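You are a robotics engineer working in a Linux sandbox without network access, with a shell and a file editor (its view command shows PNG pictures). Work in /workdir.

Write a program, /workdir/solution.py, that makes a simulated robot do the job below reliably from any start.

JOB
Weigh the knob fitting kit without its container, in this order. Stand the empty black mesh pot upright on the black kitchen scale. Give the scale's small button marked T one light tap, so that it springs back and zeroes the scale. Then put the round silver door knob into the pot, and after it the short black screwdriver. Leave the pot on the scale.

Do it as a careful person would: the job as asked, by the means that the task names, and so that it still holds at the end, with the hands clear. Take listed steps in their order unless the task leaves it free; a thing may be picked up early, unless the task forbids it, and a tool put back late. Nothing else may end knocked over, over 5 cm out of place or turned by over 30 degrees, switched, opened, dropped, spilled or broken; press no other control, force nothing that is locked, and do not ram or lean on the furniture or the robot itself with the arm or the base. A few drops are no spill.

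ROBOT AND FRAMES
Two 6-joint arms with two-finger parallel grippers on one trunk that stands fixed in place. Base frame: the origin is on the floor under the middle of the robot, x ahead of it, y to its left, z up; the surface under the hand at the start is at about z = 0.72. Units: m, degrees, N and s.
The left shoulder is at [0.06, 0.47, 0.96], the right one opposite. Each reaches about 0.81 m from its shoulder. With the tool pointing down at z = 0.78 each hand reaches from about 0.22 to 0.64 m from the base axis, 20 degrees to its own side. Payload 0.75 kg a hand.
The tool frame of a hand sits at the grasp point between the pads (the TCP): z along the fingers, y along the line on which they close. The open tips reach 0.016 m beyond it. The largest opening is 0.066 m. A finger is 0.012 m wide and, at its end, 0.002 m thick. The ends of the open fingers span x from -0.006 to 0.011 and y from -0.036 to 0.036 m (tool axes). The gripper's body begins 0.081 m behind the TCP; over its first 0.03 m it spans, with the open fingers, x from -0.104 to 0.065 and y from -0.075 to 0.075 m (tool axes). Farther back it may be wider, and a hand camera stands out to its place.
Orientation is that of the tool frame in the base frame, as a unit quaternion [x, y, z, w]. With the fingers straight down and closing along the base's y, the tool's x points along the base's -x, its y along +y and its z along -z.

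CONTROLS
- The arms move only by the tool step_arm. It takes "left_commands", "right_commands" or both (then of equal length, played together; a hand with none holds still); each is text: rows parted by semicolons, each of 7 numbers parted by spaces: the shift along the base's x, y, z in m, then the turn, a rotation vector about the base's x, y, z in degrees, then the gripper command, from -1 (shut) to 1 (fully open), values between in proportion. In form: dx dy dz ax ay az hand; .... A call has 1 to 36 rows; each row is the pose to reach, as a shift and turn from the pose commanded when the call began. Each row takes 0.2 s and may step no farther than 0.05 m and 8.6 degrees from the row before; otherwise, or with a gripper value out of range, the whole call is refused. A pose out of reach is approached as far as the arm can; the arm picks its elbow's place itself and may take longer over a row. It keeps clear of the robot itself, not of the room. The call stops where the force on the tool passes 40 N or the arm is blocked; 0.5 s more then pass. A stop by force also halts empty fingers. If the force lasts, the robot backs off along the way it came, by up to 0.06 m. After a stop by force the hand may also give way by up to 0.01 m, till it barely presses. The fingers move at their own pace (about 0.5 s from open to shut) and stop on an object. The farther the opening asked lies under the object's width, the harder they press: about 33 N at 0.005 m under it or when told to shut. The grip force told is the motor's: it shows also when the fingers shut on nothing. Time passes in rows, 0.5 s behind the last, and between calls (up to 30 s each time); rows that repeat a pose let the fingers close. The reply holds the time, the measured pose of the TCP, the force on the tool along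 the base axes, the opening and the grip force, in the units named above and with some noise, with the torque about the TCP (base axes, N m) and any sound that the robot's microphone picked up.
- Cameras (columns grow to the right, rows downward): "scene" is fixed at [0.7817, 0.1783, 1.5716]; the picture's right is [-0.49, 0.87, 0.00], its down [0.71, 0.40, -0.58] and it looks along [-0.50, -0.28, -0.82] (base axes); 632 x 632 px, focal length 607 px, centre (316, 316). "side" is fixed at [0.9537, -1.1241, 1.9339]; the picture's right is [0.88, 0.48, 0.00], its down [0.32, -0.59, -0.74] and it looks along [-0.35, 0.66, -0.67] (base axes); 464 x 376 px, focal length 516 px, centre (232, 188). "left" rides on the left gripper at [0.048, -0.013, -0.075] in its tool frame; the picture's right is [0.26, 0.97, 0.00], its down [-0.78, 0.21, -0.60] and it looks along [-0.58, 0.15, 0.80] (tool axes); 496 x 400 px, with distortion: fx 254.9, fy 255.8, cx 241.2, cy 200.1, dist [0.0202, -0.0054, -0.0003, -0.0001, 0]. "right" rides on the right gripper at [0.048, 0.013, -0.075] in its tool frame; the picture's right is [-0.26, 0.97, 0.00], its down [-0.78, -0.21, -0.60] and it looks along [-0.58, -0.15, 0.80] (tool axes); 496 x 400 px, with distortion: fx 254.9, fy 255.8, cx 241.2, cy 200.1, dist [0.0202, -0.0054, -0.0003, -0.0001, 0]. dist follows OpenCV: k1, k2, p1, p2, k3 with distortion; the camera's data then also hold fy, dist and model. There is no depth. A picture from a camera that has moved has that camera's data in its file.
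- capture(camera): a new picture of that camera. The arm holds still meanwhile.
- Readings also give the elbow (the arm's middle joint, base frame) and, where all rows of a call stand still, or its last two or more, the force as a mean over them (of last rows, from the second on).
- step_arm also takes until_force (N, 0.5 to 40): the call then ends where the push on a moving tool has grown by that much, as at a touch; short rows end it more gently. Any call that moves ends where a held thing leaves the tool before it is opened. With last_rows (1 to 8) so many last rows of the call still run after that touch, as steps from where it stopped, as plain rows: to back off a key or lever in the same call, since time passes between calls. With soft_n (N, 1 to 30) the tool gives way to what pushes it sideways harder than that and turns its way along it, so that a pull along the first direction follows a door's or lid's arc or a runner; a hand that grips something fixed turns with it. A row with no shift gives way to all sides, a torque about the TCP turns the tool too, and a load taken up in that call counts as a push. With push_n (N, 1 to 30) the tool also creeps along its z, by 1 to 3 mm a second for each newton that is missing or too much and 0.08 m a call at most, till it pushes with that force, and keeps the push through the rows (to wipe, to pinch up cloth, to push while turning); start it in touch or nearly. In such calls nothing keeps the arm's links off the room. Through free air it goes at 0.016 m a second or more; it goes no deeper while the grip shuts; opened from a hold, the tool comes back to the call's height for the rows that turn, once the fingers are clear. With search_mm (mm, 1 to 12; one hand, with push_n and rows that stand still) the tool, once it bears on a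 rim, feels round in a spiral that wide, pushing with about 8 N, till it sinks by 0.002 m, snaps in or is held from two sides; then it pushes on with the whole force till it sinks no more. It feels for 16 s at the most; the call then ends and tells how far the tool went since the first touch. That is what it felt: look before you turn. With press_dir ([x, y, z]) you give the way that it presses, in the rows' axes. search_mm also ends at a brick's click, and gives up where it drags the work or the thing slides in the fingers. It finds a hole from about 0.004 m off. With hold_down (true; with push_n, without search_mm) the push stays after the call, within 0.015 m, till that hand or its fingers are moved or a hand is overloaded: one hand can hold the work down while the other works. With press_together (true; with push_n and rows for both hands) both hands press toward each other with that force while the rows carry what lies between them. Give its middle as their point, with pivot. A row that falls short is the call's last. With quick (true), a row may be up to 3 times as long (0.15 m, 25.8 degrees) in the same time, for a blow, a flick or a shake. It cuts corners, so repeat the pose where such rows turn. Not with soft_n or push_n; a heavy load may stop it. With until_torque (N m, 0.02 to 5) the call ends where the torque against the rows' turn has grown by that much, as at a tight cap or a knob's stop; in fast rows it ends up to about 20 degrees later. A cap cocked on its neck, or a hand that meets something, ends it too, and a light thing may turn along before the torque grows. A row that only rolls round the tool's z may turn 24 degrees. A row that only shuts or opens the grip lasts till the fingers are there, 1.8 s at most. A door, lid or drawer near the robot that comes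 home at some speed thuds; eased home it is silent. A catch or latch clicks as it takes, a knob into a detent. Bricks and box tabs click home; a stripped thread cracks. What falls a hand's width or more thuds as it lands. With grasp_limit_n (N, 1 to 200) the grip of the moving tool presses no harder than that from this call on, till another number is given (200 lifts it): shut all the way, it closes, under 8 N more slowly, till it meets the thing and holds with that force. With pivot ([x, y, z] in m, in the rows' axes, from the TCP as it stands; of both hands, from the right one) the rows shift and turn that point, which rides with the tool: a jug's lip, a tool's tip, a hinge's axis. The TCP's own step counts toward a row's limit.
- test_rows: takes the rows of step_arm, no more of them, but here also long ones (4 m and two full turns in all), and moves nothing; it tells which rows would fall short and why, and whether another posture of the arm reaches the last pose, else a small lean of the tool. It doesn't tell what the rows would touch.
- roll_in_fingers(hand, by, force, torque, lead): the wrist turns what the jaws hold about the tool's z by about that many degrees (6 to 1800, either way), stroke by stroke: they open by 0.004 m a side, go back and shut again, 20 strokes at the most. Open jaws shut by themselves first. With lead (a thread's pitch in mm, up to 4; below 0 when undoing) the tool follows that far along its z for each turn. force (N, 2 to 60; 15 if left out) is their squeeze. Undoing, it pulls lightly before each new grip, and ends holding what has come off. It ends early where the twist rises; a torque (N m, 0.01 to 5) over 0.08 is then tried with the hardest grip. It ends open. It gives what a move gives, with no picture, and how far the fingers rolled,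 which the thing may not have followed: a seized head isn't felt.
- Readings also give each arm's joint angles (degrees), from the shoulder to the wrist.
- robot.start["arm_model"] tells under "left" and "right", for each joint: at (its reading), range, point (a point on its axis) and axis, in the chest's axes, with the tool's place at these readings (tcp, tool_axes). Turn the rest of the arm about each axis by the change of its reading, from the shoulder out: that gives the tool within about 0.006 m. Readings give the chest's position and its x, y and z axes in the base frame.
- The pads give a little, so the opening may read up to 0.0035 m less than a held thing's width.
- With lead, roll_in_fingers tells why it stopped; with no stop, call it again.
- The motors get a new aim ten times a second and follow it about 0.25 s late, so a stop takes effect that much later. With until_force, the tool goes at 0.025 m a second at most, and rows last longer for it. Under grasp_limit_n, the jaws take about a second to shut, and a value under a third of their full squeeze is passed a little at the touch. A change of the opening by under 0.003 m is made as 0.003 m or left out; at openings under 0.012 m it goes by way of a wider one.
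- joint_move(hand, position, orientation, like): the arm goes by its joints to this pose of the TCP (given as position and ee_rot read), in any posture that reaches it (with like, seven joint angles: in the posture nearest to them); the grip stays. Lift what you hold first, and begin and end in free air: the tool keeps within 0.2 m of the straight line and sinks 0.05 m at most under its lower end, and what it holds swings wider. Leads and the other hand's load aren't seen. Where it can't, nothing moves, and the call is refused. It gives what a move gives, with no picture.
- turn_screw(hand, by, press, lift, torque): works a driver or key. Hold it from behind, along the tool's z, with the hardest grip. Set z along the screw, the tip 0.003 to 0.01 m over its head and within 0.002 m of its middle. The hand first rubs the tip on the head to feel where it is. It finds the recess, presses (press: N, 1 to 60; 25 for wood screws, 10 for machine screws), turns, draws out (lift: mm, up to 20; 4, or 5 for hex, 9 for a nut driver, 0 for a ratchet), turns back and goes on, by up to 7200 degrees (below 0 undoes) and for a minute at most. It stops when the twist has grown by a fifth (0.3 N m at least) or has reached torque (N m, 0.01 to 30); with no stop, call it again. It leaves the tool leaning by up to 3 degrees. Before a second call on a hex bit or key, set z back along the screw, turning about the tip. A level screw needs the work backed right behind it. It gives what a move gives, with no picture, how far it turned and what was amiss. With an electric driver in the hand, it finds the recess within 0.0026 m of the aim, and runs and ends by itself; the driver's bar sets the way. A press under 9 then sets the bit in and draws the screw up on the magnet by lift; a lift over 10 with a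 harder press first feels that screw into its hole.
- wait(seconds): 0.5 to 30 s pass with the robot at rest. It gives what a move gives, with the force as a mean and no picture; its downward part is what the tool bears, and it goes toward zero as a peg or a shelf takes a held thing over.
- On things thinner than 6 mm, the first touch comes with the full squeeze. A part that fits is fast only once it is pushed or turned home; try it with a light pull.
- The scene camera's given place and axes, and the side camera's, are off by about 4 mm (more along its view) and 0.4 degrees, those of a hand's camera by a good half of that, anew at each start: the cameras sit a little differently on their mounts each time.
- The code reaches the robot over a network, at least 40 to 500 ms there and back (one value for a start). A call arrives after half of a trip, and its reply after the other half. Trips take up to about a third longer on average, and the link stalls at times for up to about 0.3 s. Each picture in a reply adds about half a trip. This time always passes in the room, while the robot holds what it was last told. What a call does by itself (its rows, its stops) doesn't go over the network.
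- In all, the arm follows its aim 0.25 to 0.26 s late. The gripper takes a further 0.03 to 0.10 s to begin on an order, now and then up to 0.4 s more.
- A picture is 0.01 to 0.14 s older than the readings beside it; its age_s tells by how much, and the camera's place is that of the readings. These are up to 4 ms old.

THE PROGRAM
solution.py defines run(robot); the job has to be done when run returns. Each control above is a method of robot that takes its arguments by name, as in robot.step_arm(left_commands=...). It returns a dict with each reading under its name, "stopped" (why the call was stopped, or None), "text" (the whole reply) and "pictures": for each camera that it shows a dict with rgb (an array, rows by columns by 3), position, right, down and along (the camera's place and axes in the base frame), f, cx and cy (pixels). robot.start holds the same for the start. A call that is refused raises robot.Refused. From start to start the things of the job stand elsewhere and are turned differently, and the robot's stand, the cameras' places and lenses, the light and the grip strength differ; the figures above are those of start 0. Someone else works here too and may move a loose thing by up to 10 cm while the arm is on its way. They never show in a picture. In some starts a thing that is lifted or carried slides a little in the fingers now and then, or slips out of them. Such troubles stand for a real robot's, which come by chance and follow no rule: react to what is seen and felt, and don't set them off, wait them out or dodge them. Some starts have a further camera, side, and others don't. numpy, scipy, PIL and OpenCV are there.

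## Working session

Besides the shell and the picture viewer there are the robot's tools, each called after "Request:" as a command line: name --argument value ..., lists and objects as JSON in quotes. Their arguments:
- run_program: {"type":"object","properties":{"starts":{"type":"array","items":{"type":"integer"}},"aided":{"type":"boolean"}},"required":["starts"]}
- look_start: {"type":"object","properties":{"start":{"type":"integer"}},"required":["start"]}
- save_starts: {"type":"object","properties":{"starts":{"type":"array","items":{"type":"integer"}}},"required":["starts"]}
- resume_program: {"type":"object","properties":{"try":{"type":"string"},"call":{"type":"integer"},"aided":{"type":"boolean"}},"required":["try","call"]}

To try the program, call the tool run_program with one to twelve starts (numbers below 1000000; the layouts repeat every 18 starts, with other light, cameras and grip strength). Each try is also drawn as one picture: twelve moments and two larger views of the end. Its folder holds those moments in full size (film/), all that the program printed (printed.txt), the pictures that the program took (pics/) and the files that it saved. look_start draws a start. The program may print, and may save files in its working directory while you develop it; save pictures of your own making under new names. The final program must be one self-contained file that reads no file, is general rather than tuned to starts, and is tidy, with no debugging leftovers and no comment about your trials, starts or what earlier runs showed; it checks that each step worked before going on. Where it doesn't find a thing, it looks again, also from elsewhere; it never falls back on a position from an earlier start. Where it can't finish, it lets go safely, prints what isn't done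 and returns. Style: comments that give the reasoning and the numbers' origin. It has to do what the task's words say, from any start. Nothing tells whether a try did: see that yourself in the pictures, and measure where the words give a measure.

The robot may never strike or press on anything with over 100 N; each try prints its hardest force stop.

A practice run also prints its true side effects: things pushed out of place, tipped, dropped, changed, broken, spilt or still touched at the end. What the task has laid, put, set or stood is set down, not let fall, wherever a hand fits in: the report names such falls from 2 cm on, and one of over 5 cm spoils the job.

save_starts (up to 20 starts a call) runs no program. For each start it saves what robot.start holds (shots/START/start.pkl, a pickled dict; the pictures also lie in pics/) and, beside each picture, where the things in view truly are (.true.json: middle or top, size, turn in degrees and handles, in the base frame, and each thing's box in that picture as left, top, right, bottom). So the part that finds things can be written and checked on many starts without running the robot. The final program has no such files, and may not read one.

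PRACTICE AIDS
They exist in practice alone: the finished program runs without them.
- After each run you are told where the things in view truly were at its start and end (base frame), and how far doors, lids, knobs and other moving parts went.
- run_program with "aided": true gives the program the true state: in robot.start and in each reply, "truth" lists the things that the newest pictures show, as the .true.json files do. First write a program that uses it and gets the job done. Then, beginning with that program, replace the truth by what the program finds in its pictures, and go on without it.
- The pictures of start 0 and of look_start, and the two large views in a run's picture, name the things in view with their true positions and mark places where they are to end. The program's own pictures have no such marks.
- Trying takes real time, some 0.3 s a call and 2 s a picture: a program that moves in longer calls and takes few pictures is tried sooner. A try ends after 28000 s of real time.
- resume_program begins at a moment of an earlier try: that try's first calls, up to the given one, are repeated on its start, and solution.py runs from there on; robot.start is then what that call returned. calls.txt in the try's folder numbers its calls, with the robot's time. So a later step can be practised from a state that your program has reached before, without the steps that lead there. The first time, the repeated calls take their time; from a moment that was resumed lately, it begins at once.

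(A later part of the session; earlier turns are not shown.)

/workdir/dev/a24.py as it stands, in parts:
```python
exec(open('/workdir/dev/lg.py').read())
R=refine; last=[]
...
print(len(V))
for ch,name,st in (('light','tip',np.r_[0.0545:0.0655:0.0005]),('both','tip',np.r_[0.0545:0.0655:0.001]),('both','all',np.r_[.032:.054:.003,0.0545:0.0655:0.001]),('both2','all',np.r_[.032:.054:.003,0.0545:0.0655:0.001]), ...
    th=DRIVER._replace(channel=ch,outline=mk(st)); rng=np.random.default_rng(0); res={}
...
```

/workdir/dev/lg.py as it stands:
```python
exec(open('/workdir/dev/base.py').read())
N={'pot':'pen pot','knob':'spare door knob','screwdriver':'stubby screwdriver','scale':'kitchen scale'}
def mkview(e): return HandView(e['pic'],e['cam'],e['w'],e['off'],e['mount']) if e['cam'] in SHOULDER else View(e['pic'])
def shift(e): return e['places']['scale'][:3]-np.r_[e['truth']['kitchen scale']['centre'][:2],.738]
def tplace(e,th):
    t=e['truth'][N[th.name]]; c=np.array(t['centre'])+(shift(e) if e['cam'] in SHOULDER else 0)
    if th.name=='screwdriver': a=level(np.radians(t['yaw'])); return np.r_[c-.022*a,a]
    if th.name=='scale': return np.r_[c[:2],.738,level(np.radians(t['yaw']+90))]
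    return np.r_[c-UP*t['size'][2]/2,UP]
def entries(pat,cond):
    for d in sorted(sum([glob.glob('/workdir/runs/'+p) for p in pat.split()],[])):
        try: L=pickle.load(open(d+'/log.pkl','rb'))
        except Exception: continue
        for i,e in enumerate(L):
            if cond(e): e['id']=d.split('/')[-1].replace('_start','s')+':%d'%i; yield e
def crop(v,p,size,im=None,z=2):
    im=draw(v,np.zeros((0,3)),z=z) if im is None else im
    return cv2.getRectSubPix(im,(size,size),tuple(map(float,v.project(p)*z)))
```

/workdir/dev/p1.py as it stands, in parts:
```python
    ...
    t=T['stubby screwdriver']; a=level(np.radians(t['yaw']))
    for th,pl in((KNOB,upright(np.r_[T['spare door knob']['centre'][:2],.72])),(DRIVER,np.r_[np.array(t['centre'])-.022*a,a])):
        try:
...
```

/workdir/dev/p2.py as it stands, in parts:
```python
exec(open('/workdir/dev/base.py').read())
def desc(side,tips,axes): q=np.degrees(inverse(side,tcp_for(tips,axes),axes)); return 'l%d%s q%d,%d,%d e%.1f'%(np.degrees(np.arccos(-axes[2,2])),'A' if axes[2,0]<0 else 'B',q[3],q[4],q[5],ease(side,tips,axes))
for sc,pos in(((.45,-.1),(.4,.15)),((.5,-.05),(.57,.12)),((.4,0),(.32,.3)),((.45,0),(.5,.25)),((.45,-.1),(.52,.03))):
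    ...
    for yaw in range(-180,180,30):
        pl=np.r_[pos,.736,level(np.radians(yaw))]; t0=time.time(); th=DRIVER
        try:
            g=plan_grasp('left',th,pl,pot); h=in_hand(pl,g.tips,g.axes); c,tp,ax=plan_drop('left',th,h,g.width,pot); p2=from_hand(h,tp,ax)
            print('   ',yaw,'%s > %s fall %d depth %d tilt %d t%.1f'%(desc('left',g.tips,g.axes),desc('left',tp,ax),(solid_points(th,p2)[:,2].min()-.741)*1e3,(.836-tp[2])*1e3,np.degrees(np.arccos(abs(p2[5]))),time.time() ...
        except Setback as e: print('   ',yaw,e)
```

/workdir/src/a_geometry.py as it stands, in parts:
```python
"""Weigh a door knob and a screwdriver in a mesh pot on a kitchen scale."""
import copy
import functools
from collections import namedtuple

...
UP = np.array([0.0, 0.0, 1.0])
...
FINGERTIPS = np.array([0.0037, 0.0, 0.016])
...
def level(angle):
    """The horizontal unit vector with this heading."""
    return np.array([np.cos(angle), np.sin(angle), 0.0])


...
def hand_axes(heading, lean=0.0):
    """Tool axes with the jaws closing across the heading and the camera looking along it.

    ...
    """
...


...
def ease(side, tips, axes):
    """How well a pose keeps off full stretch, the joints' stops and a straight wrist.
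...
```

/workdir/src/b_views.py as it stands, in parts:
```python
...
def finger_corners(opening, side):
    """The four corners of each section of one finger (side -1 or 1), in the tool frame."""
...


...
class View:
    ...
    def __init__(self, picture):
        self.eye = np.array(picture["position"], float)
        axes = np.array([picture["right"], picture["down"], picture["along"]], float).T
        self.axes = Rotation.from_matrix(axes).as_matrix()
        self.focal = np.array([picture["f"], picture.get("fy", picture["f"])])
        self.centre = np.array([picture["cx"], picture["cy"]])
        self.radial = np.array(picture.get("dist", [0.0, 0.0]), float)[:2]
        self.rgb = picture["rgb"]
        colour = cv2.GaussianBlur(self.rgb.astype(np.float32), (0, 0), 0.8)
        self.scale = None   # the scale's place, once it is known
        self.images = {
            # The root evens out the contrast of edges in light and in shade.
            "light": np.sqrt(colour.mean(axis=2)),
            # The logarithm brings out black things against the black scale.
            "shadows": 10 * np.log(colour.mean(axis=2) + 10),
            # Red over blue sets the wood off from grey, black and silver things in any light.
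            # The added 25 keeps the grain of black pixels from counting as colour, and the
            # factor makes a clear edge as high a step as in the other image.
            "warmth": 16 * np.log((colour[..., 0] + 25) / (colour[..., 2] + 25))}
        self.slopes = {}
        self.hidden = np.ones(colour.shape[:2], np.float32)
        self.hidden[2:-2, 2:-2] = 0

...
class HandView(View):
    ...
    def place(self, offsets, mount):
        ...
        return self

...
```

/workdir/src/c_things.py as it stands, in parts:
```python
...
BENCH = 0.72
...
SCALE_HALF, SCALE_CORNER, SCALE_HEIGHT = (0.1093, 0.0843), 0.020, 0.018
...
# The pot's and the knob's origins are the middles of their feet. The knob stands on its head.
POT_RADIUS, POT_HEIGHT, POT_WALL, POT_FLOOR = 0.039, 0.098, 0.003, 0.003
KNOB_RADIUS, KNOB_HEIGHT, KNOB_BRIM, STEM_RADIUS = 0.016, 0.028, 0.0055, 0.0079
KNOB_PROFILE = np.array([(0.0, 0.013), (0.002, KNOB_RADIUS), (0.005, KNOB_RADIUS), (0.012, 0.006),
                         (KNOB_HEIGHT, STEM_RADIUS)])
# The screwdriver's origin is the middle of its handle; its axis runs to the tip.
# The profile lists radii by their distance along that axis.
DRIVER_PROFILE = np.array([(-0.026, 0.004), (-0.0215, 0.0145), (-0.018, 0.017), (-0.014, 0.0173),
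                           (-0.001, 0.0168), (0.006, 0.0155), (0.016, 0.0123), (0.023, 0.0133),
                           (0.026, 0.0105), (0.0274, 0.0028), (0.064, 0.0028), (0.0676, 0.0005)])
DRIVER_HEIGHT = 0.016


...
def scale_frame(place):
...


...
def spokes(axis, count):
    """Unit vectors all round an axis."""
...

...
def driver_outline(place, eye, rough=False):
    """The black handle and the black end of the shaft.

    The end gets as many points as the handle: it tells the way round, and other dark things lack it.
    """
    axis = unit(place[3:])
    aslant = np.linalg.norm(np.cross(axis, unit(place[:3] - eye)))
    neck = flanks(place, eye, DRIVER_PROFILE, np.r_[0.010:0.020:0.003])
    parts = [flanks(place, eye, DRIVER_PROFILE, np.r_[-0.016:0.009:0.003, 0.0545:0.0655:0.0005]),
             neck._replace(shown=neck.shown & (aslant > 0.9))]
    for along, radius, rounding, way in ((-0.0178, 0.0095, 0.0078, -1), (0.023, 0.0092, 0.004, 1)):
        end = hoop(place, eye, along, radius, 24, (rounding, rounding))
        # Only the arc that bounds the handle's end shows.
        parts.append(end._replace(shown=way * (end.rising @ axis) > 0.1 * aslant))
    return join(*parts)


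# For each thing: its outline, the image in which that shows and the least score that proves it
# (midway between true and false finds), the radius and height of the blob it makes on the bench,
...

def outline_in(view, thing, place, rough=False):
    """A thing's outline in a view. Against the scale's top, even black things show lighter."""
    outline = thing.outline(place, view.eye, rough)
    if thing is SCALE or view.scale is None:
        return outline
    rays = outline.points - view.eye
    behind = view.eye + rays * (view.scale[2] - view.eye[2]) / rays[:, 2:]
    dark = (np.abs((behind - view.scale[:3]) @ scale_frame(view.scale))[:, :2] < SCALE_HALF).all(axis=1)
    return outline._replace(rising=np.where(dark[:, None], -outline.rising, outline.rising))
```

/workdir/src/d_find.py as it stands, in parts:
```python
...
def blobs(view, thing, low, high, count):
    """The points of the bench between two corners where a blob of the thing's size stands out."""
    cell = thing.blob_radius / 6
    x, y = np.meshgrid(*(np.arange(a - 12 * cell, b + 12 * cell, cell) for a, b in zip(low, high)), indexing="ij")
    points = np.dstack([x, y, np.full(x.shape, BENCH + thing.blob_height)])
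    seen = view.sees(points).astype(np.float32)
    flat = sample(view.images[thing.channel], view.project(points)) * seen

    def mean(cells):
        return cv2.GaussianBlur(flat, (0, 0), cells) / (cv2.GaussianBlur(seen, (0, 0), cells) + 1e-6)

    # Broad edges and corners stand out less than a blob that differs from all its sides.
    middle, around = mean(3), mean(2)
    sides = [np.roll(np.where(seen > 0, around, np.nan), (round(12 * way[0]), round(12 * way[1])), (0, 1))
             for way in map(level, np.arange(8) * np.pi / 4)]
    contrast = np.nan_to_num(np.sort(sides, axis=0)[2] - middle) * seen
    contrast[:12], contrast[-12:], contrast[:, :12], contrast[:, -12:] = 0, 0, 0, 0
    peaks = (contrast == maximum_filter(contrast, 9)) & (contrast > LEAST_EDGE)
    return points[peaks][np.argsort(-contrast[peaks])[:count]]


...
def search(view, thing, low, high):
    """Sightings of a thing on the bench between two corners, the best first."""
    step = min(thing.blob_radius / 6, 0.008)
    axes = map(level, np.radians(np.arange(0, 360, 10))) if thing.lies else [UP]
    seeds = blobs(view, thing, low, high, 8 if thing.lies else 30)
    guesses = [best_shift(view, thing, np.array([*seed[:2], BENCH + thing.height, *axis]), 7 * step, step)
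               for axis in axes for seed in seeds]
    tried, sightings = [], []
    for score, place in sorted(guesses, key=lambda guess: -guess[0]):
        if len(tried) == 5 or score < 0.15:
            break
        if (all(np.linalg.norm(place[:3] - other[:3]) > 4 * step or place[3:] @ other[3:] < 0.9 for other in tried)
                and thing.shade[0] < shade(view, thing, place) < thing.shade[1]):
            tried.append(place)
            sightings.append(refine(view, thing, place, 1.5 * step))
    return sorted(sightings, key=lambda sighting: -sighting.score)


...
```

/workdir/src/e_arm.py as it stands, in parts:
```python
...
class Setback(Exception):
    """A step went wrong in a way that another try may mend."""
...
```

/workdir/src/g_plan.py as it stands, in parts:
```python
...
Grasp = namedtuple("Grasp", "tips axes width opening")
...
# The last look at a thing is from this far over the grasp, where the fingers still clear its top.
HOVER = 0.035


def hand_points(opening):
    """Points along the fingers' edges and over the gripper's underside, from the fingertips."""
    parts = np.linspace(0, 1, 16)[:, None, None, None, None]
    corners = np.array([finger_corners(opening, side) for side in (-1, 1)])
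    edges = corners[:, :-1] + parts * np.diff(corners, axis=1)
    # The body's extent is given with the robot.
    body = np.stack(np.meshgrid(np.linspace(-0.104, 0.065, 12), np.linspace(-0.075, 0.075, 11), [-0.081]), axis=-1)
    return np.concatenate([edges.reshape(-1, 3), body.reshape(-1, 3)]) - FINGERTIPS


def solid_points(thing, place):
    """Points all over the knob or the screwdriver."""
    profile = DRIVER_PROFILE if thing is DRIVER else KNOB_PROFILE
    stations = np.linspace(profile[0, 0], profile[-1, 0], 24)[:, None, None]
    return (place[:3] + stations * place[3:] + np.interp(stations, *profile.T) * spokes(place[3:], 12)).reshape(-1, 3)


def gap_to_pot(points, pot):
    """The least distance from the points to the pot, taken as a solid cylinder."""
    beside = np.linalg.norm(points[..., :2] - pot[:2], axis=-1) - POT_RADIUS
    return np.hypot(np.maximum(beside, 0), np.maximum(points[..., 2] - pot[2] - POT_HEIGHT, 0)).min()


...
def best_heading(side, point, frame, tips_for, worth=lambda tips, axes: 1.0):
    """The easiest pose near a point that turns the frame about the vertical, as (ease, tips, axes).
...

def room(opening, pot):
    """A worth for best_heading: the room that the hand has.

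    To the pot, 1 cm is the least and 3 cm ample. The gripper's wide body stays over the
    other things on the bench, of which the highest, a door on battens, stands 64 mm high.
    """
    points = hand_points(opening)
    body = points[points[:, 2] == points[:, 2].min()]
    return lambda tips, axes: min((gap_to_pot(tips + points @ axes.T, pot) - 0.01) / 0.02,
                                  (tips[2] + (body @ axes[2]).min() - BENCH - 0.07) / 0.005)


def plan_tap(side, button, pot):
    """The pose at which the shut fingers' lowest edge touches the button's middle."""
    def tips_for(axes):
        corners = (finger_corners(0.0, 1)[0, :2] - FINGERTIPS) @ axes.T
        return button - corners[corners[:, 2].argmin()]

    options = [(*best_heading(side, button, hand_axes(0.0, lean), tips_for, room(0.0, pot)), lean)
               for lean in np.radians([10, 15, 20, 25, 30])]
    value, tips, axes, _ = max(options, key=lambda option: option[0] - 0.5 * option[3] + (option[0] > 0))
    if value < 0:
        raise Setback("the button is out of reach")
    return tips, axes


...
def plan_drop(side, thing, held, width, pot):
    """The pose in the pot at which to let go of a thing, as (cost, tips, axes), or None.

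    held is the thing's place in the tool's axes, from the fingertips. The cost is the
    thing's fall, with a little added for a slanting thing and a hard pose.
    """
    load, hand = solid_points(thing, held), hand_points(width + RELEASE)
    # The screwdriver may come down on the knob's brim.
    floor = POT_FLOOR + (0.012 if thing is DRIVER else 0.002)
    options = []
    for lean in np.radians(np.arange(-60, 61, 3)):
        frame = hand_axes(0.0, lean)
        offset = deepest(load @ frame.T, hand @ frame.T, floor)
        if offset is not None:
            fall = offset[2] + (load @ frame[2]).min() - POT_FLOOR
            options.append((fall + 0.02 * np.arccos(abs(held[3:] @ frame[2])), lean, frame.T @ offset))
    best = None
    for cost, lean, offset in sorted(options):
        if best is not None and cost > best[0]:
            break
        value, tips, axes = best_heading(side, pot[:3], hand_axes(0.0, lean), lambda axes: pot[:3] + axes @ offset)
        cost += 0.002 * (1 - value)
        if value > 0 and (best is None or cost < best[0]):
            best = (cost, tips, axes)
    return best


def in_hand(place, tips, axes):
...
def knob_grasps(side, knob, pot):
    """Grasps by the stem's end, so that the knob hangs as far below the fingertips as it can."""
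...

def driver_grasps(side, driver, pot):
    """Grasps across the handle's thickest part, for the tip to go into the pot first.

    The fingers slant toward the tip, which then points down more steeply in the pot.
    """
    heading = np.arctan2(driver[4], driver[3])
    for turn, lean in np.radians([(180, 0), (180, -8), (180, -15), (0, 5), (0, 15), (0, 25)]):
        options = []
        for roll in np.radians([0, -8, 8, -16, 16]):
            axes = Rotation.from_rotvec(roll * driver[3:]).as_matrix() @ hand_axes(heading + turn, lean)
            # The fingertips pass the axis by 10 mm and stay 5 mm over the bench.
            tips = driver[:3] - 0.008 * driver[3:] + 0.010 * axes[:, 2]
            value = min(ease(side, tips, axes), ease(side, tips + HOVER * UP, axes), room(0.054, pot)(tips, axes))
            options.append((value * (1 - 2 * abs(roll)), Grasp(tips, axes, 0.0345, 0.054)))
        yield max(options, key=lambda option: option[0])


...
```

```bash
cd /workdir && cp -r src old/src3 && python3 - <<'E'
import re
def sub(f,a,b,n=1):
    s=open(f).read(); assert s.count(a)>=1,(f,a); open(f,'w').write(s.replace(a,b) if n==0 else s.replace(a,b,n))
sub('src/b_views.py','''        self.slopes = {}
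''','''        # Half of each keeps a dark thing's edge from being taken for its shadow's.
        self.images["both"] = (self.images["light"] + self.images["warmth"]) / 2
        self.slopes = {}
''')
sub('src/b_views.py','as high a step as in the other image.','as high a step as in the first image.')
sub('src/c_things.py','''POT_RADIUS, POT_HEIGHT, POT_WALL, POT_FLOOR = 0.039, 0.098, 0.003, 0.003
''','''POT_RADIUS, POT_HEIGHT, POT_WALL, POT_FLOOR = 0.039, 0.098, 0.003, 0.003
# A profile lists radii by their distance along the axis.
POT_PROFILE = np.array([(0.0, POT_RADIUS), (POT_HEIGHT, POT_RADIUS)])
''')
sub('src/c_things.py','''# The profile lists radii by their distance along that axis.
''','')
sub('src/c_things.py','''DRIVER_HEIGHT = 0.016
''','')
sub('src/c_things.py','0.0545:0.0655:0.0005','0.0545:0.0655:0.001')
sub('src/c_things.py','The end gets as many points as the handle: it tells','The end gets many points for its size: it tells')
s=open('src/c_things.py').read()
a=s.index('# For each thing: its outline'); b=s.index('def outline_in')
s=s[:a]+'''@dataclasses.dataclass(frozen=True, eq=False)
class Thing:
    """A thing as it rests on the bench."""
    name: str
    profile: np.ndarray
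    height: float       # of its origin over the bench
    pitch: float        # of its axis over the level, in degrees
    outline: object
    channel: str        # the image in which that outline shows
    proof: float        # the least score that proves it: midway between true and false finds
    blob: tuple         # the radius and the height of the spot it makes on the bench
    shade: tuple        # the range of that spot's brightness over that of the wood around it

    @property
    def lies(self):
        return self.pitch < 90

    def axis(self, heading):
        return np.cos(np.radians(self.pitch)) * level(heading) + np.sin(np.radians(self.pitch)) * UP


SCALE = Thing("scale", None, SCALE_HEIGHT, 0, scale_outline, "light", 0.5, (0.09, SCALE_HEIGHT), (0.0, 0.85))
POT = Thing("pot", POT_PROFILE, 0.0, 90, pot_outline, "shadows", 0.3, (POT_RADIUS, 0.003), (0.0, 0.85))
KNOB = Thing("knob", KNOB_PROFILE, 0.0, 90, knob_outline, "warmth", 0.45, (KNOB_RADIUS, 0.012), (0.7, 1.5))
# The screwdriver rests on its handle's belly and collar.
DRIVER = Thing("screwdriver", DRIVER_PROFILE, 0.016, -6.5, driver_outline, "both", 0.42, (0.02, 0.016), (0.0, 0.8))


def over_scale(scale, points, half=SCALE_HALF):
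    return (np.abs((points - scale[:3]) @ scale_frame(scale))[..., :2] < half).all(axis=-1)


'''+s[b:]
s=s.replace('''    behind = view.eye + rays * (view.scale[2] - view.eye[2]) / rays[:, 2:]
    dark = (np.abs((behind - view.scale[:3]) @ scale_frame(view.scale))[:, :2] < SCALE_HALF).all(axis=1)
''','''    dark = over_scale(view.scale, view.eye + rays * (view.scale[2] - view.eye[2]) / rays[:, 2:])
''').replace('def over_scale(scale, points, half=SCALE_HALF):','def over_scale(scale, points):').replace('[..., :2] < half)','[..., :2] < SCALE_HALF)')
open('src/c_things.py','w').write(s)
sub('src/a_geometry.py','import copy\n','import copy\nimport dataclasses\n')
sub('src/d_find.py','thing.blob_radius','thing.blob[0]',0)
sub('src/d_find.py','thing.blob_height','thing.blob[1]',0)
sub('src/d_find.py','axes = map(level, np.radians(np.arange(0, 360, 10))) if thing.lies else [UP]','axes = map(thing.axis, np.radians(np.arange(0, 360, 10))) if thing.lies else [UP]')

s=open('src/g_plan.py').read()
a=s.index('def solid_points'); b=s.index('def gap_to_pot')
s=s[:a]+'''def solid_points(thing, place):
    """Points all over a turned thing."""
    stations = np.linspace(thing.profile[0, 0], thing.profile[-1, 0], 24)[:, None, None]
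    rings = stations * place[3:] + np.interp(stations, *thing.profile.T) * spokes(place[3:], 12)
    return place[:3] + rings.reshape(-1, 3)


'''+s[b:]
a=s.index('def room('); b=s.index('def plan_tap')
s=s[:a]+'''def headroom(tips, axes):
    """How well the gripper's wide body keeps over the other things on the bench; under 0 is too low.

    The things to be weighed are up to 35 mm high. Behind them lies a door on battens, 64 mm high.
    """
    body = tips + BODY @ axes.T
    return (body[:, 2] - BENCH - np.where(body[:, 0] > tips[0], 0.07, 0.045)).min() / 0.005


def room(opening, pot):
    """A worth for best_heading: the room that the hand has. To the pot, 1 cm is the least and 3 cm ample."""
    points = hand_points(opening)
    return lambda tips, axes: min((gap_to_pot(tips + points @ axes.T, pot) - 0.01) / 0.02, headroom(tips, axes))


'''+s[b:]
s=s.replace('''HOVER = 0.035

''','''HOVER = 0.035
# The gripper's underside, from the fingertips; its extent is given with the robot.
BODY = np.array([[x, y, -0.081] for x in np.linspace(-0.104, 0.065, 12)
                 for y in np.linspace(-0.075, 0.075, 11)]) - FINGERTIPS

''',1)
a=s.index("    # The body's extent is given"); b=s.index('def solid_points')
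s=s[:a]+'''    return np.concatenate([edges.reshape(-1, 3) - FINGERTIPS, BODY])


'''+s[b:]
s=s.replace('''        value, tips, axes = best_heading(side, pot[:3], hand_axes(0.0, lean), lambda axes: pot[:3] + axes @ offset)
''','''        value, tips, axes = best_heading(side, pot[:3], hand_axes(0.0, lean),
                                         lambda axes: pot[:3] + axes @ offset, headroom)
''')
a=s.index('def driver_grasps')
s=s[:a]+'''def cross_grasps(side, thing, place, pot, station, toward):
    """Grasps across a lying thing at this distance along its axis.

    The fingers slant toward the end that is to go into the pot first (1 or -1 along the axis),
    which then points down more steeply there. The hand rolls round the axis as the reach needs.
    """
    middle = place[:3] + station * place[3:]
    width = 2 * np.interp(station, *thing.profile.T)
    opening = width + 0.016
    worth, ends = room(opening, pot), np.concatenate([finger_corners(opening, finger)[0] for finger in (-1, 1)])
    for turn in (0.0, np.pi):
        for lean in np.radians(np.arange(-8, 33, 8)) * toward * np.cos(turn):
            options = []
            for roll in np.radians(np.arange(-24, 25, 6)):
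                axes = (Rotation.from_rotvec(roll * place[3:]).as_matrix()
                        @ hand_axes(np.arctan2(place[4], place[3]) + turn, lean))
                # The fingertips pass the axis by 10 mm if they can while they stay 3 mm over the bench.
                depth = min(0.010, (middle[2] + ((ends - FINGERTIPS) @ axes[2]).min() - BENCH - 0.003) / -axes[2, 2])
                tips = middle + depth * axes[:, 2]
                value = min(ease(side, tips, axes), ease(side, tips + HOVER * UP, axes), worth(tips, axes),
                            (depth - 0.003) / 0.007)
                options.append((value * (1 - abs(roll)), Grasp(tips, axes, width, opening)))
            yield max(options, key=lambda option: option[0])


def plan_grasp(side, thing, place, pot):
    """The grasp from which the thing gets into the pot best."""
    # The screwdriver sits firmest by its handle's thickest part; failing that, it is taken by the shaft.
    holds = ([cross_grasps(side, thing, place, pot, -0.010, 1), cross_grasps(side, thing, place, pot, 0.037, -1)]
             if thing is DRIVER else [knob_grasps(side, place, pot)])
    for grasps in holds:
        options = []
        for value, grasp in grasps:
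            drop = value > 0 and plan_drop(side, thing, in_hand(place, grasp.tips, grasp.axes), grasp.width, pot)
            if drop:
                options.append((drop[0] + 0.01 * (1 - value), grasp))
        if options:
            return min(options, key=lambda option: option[0])[1]
    raise Setback(f"the {thing.name} lies out of reach")
'''
open('src/g_plan.py','w').write(s)
for f in('dev/p1.py','dev/p2.py'):
    t=open(f).read().replace("np.r_[np.array(t['centre'])-.022*a,a]","np.r_[np.array(t['centre'])-.022*a,DRIVER.axis(np.radians(t['yaw']))]").replace("level(np.radians(yaw))]","DRIVER.axis(np.radians(yaw))]").replace("print('   ',yaw,'%s >","print('   ',yaw,round(g.width*1e3),'%s >"); open(f,'w').write(t)
t=open('dev/lg.py').read().replace("return np.r_[c-.022*a,a]","return np.r_[c-.022*a,DRIVER.axis(np.radians(t['yaw']))]"); open('dev/lg.py','w').write(t)
E
export OMP_NUM_THREADS=1; (python3 dev/p1.py | grep scre | cut -c1-130) & python3 dev/p2.py > /tmp/p2.txt; wait; cat /tmp/p2.txt
```

```text
     scre w34 lean8 q-8,56,-52 e1.0 > lean54 q61,34,-81 e0.9 fall 24 depth 3 tilt 21 t1.0
     scre w34 lean26 q40,37,-120 e0.5 > lean53 q-61,62,-74 e0.9 fall 21 depth 0 tilt 5 t0.8
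     scre w34 lean26 q-39,34,111 e0.6 > lean53 q57,52,94 e0.7 fall 21 depth 0 tilt 5 t1.0
     scre w34 lean24 q-27,52,132 e0.4 > lean53 q61,62,74 e0.9 fall 23 depth 0 tilt 5 t0.8
     scre w34 lean5 q-6,66,-15 e0.8 > lean54 q65,47,-97 e0.8 fall 28 depth 4 tilt 29 t0.7
     scre w34 lean19 q17,57,-124 e0.3 > lean57 q64,50,86 e0.8 fall 26 depth -1 tilt 18 t0.8
     scre w34 lean24 q18,80,-133 e0.3 > lean53 q61,62,76 e0.9 fall 23 depth 0 tilt 5 t0.8
     scre w34 lean8 q-1,60,-11 e1.0 > lean54 q-69,46,103 e0.7 fall 24 depth 3 tilt 21 t0.8
     scre w34 lean8 q4,66,32 e1.0 > lean54 q64,48,-95 e0.8 fall 24 depth 3 tilt 21 t0.9
     scre w34 lean8 q-9,57,-66 e1.0 > lean54 q61,34,-81 e0.9 fall 24 depth 3 tilt 21 t0.8
     scre w34 lean23 q-2,25,94 e0.5 > lean54 q-64,48,96 e0.8 fall 25 depth 4 tilt 29 t0.7
     scre w34 lean17 q-21,36,-93 e0.8 > lean54 q-70,46,105 e0.7 fall 21 depth 4 tilt 13 t0.7
     scre w34 lean19 q-31,27,-143 e0.2 > lean54 q-64,48,96 e0.8 fall 19 depth 4 tilt 13 t0.6
     scre w34 lean8 q-2,62,-13 e1.0 > lean54 q62,49,-92 e0.8 fall 24 depth 3 tilt 21 t0.9
     scre w34 lean24 q39,40,55 e1.0 > lean54 q-69,46,103 e0.7 fall 19 depth 4 tilt 5 t0.9
     scre w34 lean9 q7,74,11 e0.6 > lean54 q64,48,-95 e0.8 fall 24 depth 3 tilt 21 t0.8
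     scre w34 lean8 q-1,57,7 e1.0 > lean54 q58,51,-86 e0.9 fall 34 depth 4 tilt 37 t0.8
     scre w34 lean15 q-22,32,67 e1.0 > lean53 q61,62,76 e0.9 fall 25 depth 0 tilt 13 t0.8
(0.45, -0.1) (0.4, 0.15)
    -180 34 l8B q-5,59,-36 e1.0 > l54A q61,34,-81 e0.9 fall 24 depth 3 tilt 21 t0.3
    -150 34 l8B q-9,53,-62 e1.0 > l54A q61,34,-81 e0.9 fall 24 depth 3 tilt 21 t0.3
    -120 34 l24A q-33,48,111 e0.6 > l53B q62,34,97 e0.8 fall 23 depth 0 tilt 5 t0.3
    -90 34 l15A q-23,33,71 e1.0 > l57B q62,51,90 e0.8 fall 26 depth -2 tilt 10 t0.3
    -60 34 l17A q-24,28,40 e0.7 > l57B q62,51,90 e0.8 fall 26 depth -2 tilt 10 t0.2
    -30 34 l26A q51,23,-64 e0.4 > l53B q57,52,94 e0.7 fall 21 depth 0 tilt 5 t0.3
    0 34 l24B q43,27,89 e0.7 > l54A q61,34,-81 e0.9 fall 19 depth 4 tilt 5 t0.3
    30 34 l24B q34,46,70 e1.0 > l54A q61,34,-81 e0.9 fall 19 depth 4 tilt 5 t0.3
    60 34 l15B q17,57,58 e1.0 > l54A q-61,34,81 e0.9 fall 21 depth 4 tilt 13 t0.3
    90 34 l19B q21,59,21 e1.0 > l54A q-61,34,81 e0.9 fall 19 depth 4 tilt 13 t0.2
    120 34 l8B q2,62,14 e1.0 > l54A q61,34,-81 e0.9 fall 24 depth 3 tilt 21 t0.2
    150 34 l8B q-1,62,-11 e1.0 > l54A q61,34,-81 e0.9 fall 24 depth 3 tilt 21 t0.2
(0.5, -0.05) (0.57, 0.12)
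    -180 34 l19A q-14,53,-21 e0.6 > l54A q59,51,-87 e0.9 fall 32 depth 4 tilt 37 t0.1
    -150 34 l19A q-18,61,132 e0.1 > l57B q64,50,86 e0.8 fall 26 depth -1 tilt 18 t0.1
    -120 34 l19A q-19,59,102 e0.3 > l53B q59,51,91 e0.8 fall 23 depth 0 tilt 13 t0.2
    -90 34 l19B q-11,43,-110 e0.6 > l54A q-58,51,86 e0.9 fall 19 depth 4 tilt 13 t0.2
    -60 34 l24A q-11,33,38 e1.0 > l53B q59,51,92 e0.8 fall 23 depth 0 tilt 5 t0.2
    -30 34 l24A q3,33,-8 e1.0 > l53B q59,51,92 e0.8 fall 23 depth 0 tilt 5 t0.2
    0 34 l32A q36,36,-67 e1.0 > l48B q-49,53,-101 e0.7 fall 20 depth 3 tilt 3 t0.3
    30 34 l29A q30,37,-97 e0.7 > l53B q59,51,91 e0.8 fall 19 depth 0 tilt 5 t0.2
    60 34 l23A q23,55,-117 e0.5 > l53B q59,51,91 e0.8 fall 21 depth 0 tilt 13 t0.2
    90 34 l17B q13,54,-137 e0.3 > l57B q64,50,86 e0.8 fall 30 depth -2 tilt 26 t0.1
    120 34 l14B q9,59,-161 e0.0 > l57B q64,50,87 e0.8 fall 37 depth -1 tilt 34 t0.1
    150 6 l24A q4,27,-9 e0.6 > l42B q37,40,121 e0.5 fall 27 depth 15 tilt 30 t0.1
(0.4, 0) (0.32, 0.3)
    -180 34 l8B q-6,38,-24 e1.0 > l54A q-74,45,112 e0.6 fall 24 depth 3 tilt 21 t0.2
    -150 34 l8B q-11,34,-46 e1.0 > l54A q-74,45,112 e0.6 fall 24 depth 3 tilt 21 t0.2
    -120 34 l24A q-40,37,137 e0.3 > l53B q56,75,68 e0.9 fall 23 depth 0 tilt 5 t0.3
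    -90 34 l24A q-65,25,134 e0.3 > l53B q-56,75,-68 e0.9 fall 23 depth 0 tilt 5 t0.3
    -60 34 l14B q-31,28,-116 e0.5 > l54A q-74,45,112 e0.6 fall 23 depth 4 tilt 21 t0.2
    -30 34 l29A q106,23,-117 e0.4 > l53B q56,75,68 e0.9 fall 19 depth 0 tilt 5 t0.2
    0 34 l26A q69,27,-112 e0.6 > l53B q56,75,68 e0.9 fall 21 depth 0 tilt 5 t0.3
    30 34 l24B q58,28,44 e0.7 > l54A q-74,45,112 e0.6 fall 19 depth 4 tilt 5 t0.3
    60 34 l15B q27,34,49 e1.0 > l54A q-74,45,112 e0.6 fall 21 depth 4 tilt 13 t0.2
    90 34 l19B q33,36,10 e1.0 > l54A q-74,45,112 e0.6 fall 19 depth 4 tilt 13 t0.2
    120 34 l8B q5,38,19 e1.0 > l54A q-74,45,112 e0.6 fall 24 depth 3 tilt 21 t0.2
    150 34 l8B q0,39,-2 e1.0 > l54A q-74,45,112 e0.6 fall 24 depth 3 tilt 21 t0.2
(0.45, 0) (0.5, 0.25)
    -180 34 l8B q-3,65,-22 e1.0 > l54A q-70,46,105 e0.7 fall 24 depth 3 tilt 21 t0.3
    -150 34 l24A q-18,77,137 e0.3 > l53B q61,62,74 e0.9 fall 23 depth 0 tilt 5 t0.3
    -120 34 l24A q-26,61,118 e0.5 > l53B q61,62,74 e0.9 fall 23 depth 0 tilt 5 t0.3
    -90 34 l24A q-38,35,105 e0.7 > l53B q61,62,74 e0.9 fall 23 depth 0 tilt 5 t0.3
    -60 34 l15A q-18,31,53 e0.9 > l53B q61,62,74 e0.9 fall 25 depth 0 tilt 13 t0.3
    -30 34 l29A q-55,25,54 e0.5 > l53B q-61,62,-74 e0.9 fall 19 depth 0 tilt 5 t0.2
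    0 34 l32A q66,24,-93 e0.4 > l48B q54,61,80 e0.9 fall 20 depth 3 tilt 3 t0.3
    30 34 l24B q36,38,84 e0.9 > l54A q70,46,-105 e0.7 fall 19 depth 4 tilt 5 t0.3
    60 34 l15B q19,54,73 e1.0 > l54A q-70,46,105 e0.7 fall 21 depth 4 tilt 13 t0.3
    90 34 l19B q24,54,35 e1.0 > l54A q70,46,-105 e0.7 fall 19 depth 4 tilt 13 t0.3
    120 34 l8B q4,65,28 e1.0 > l54A q-70,46,105 e0.7 fall 24 depth 3 tilt 21 t0.3
    150 34 l8B q0,67,2 e1.0 > l54A q-70,46,105 e0.7 fall 24 depth 3 tilt 21 t0.2
(0.45, -0.1) (0.52, 0.03)
    -180 34 l19B q-10,52,145 e0.2 > l57B q-63,51,-89 e0.8 fall 35 depth -2 tilt 34 t0.1
    -150 34 l17A q-7,54,-64 e0.1 > l54A q-62,34,82 e0.9 fall 26 depth 4 tilt 29 t0.1
    -120 34 l23A q-18,47,96 e0.8 > l53B q-58,52,-94 e0.8 fall 21 depth 0 tilt 13 t0.1
    -90 34 l24A q-21,47,65 e0.8 > l53B q62,34,97 e0.8 fall 23 depth 0 tilt 5 t0.1
    -60 34 l24A q-11,39,26 e1.0 > l53B q62,34,97 e0.8 fall 23 depth 0 tilt 5 t0.1
    -30 34 l24A q1,35,-16 e1.0 > l53B q62,34,97 e0.8 fall 23 depth 0 tilt 5 t0.2
    0 34 l29A q13,28,-62 e0.7 > l53B q58,52,94 e0.8 fall 19 depth 0 tilt 5 t0.2
    30 34 l23A q-9,39,110 e0.6 > l54A q-62,34,82 e0.9 fall 25 depth 4 tilt 29 t0.1
    60 34 l17B q6,52,-111 e0.3 > l57B q63,51,89 e0.8 fall 30 depth -2 tilt 26 t0.1
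    90 34 l19B q9,51,-142 e0.3 > l57B q63,51,89 e0.8 fall 35 depth -2 tilt 34 t0.1
    120 6 l24A q-3,29,20 e0.8 > l44B q-41,39,-117 e0.5 fall 27 depth 13 tilt 27 t0.1
    150 6 l24B q13,31,153 e0.1 > l45A q40,40,-60 e1.0 fall 21 depth 20 tilt 27 t0.2
```

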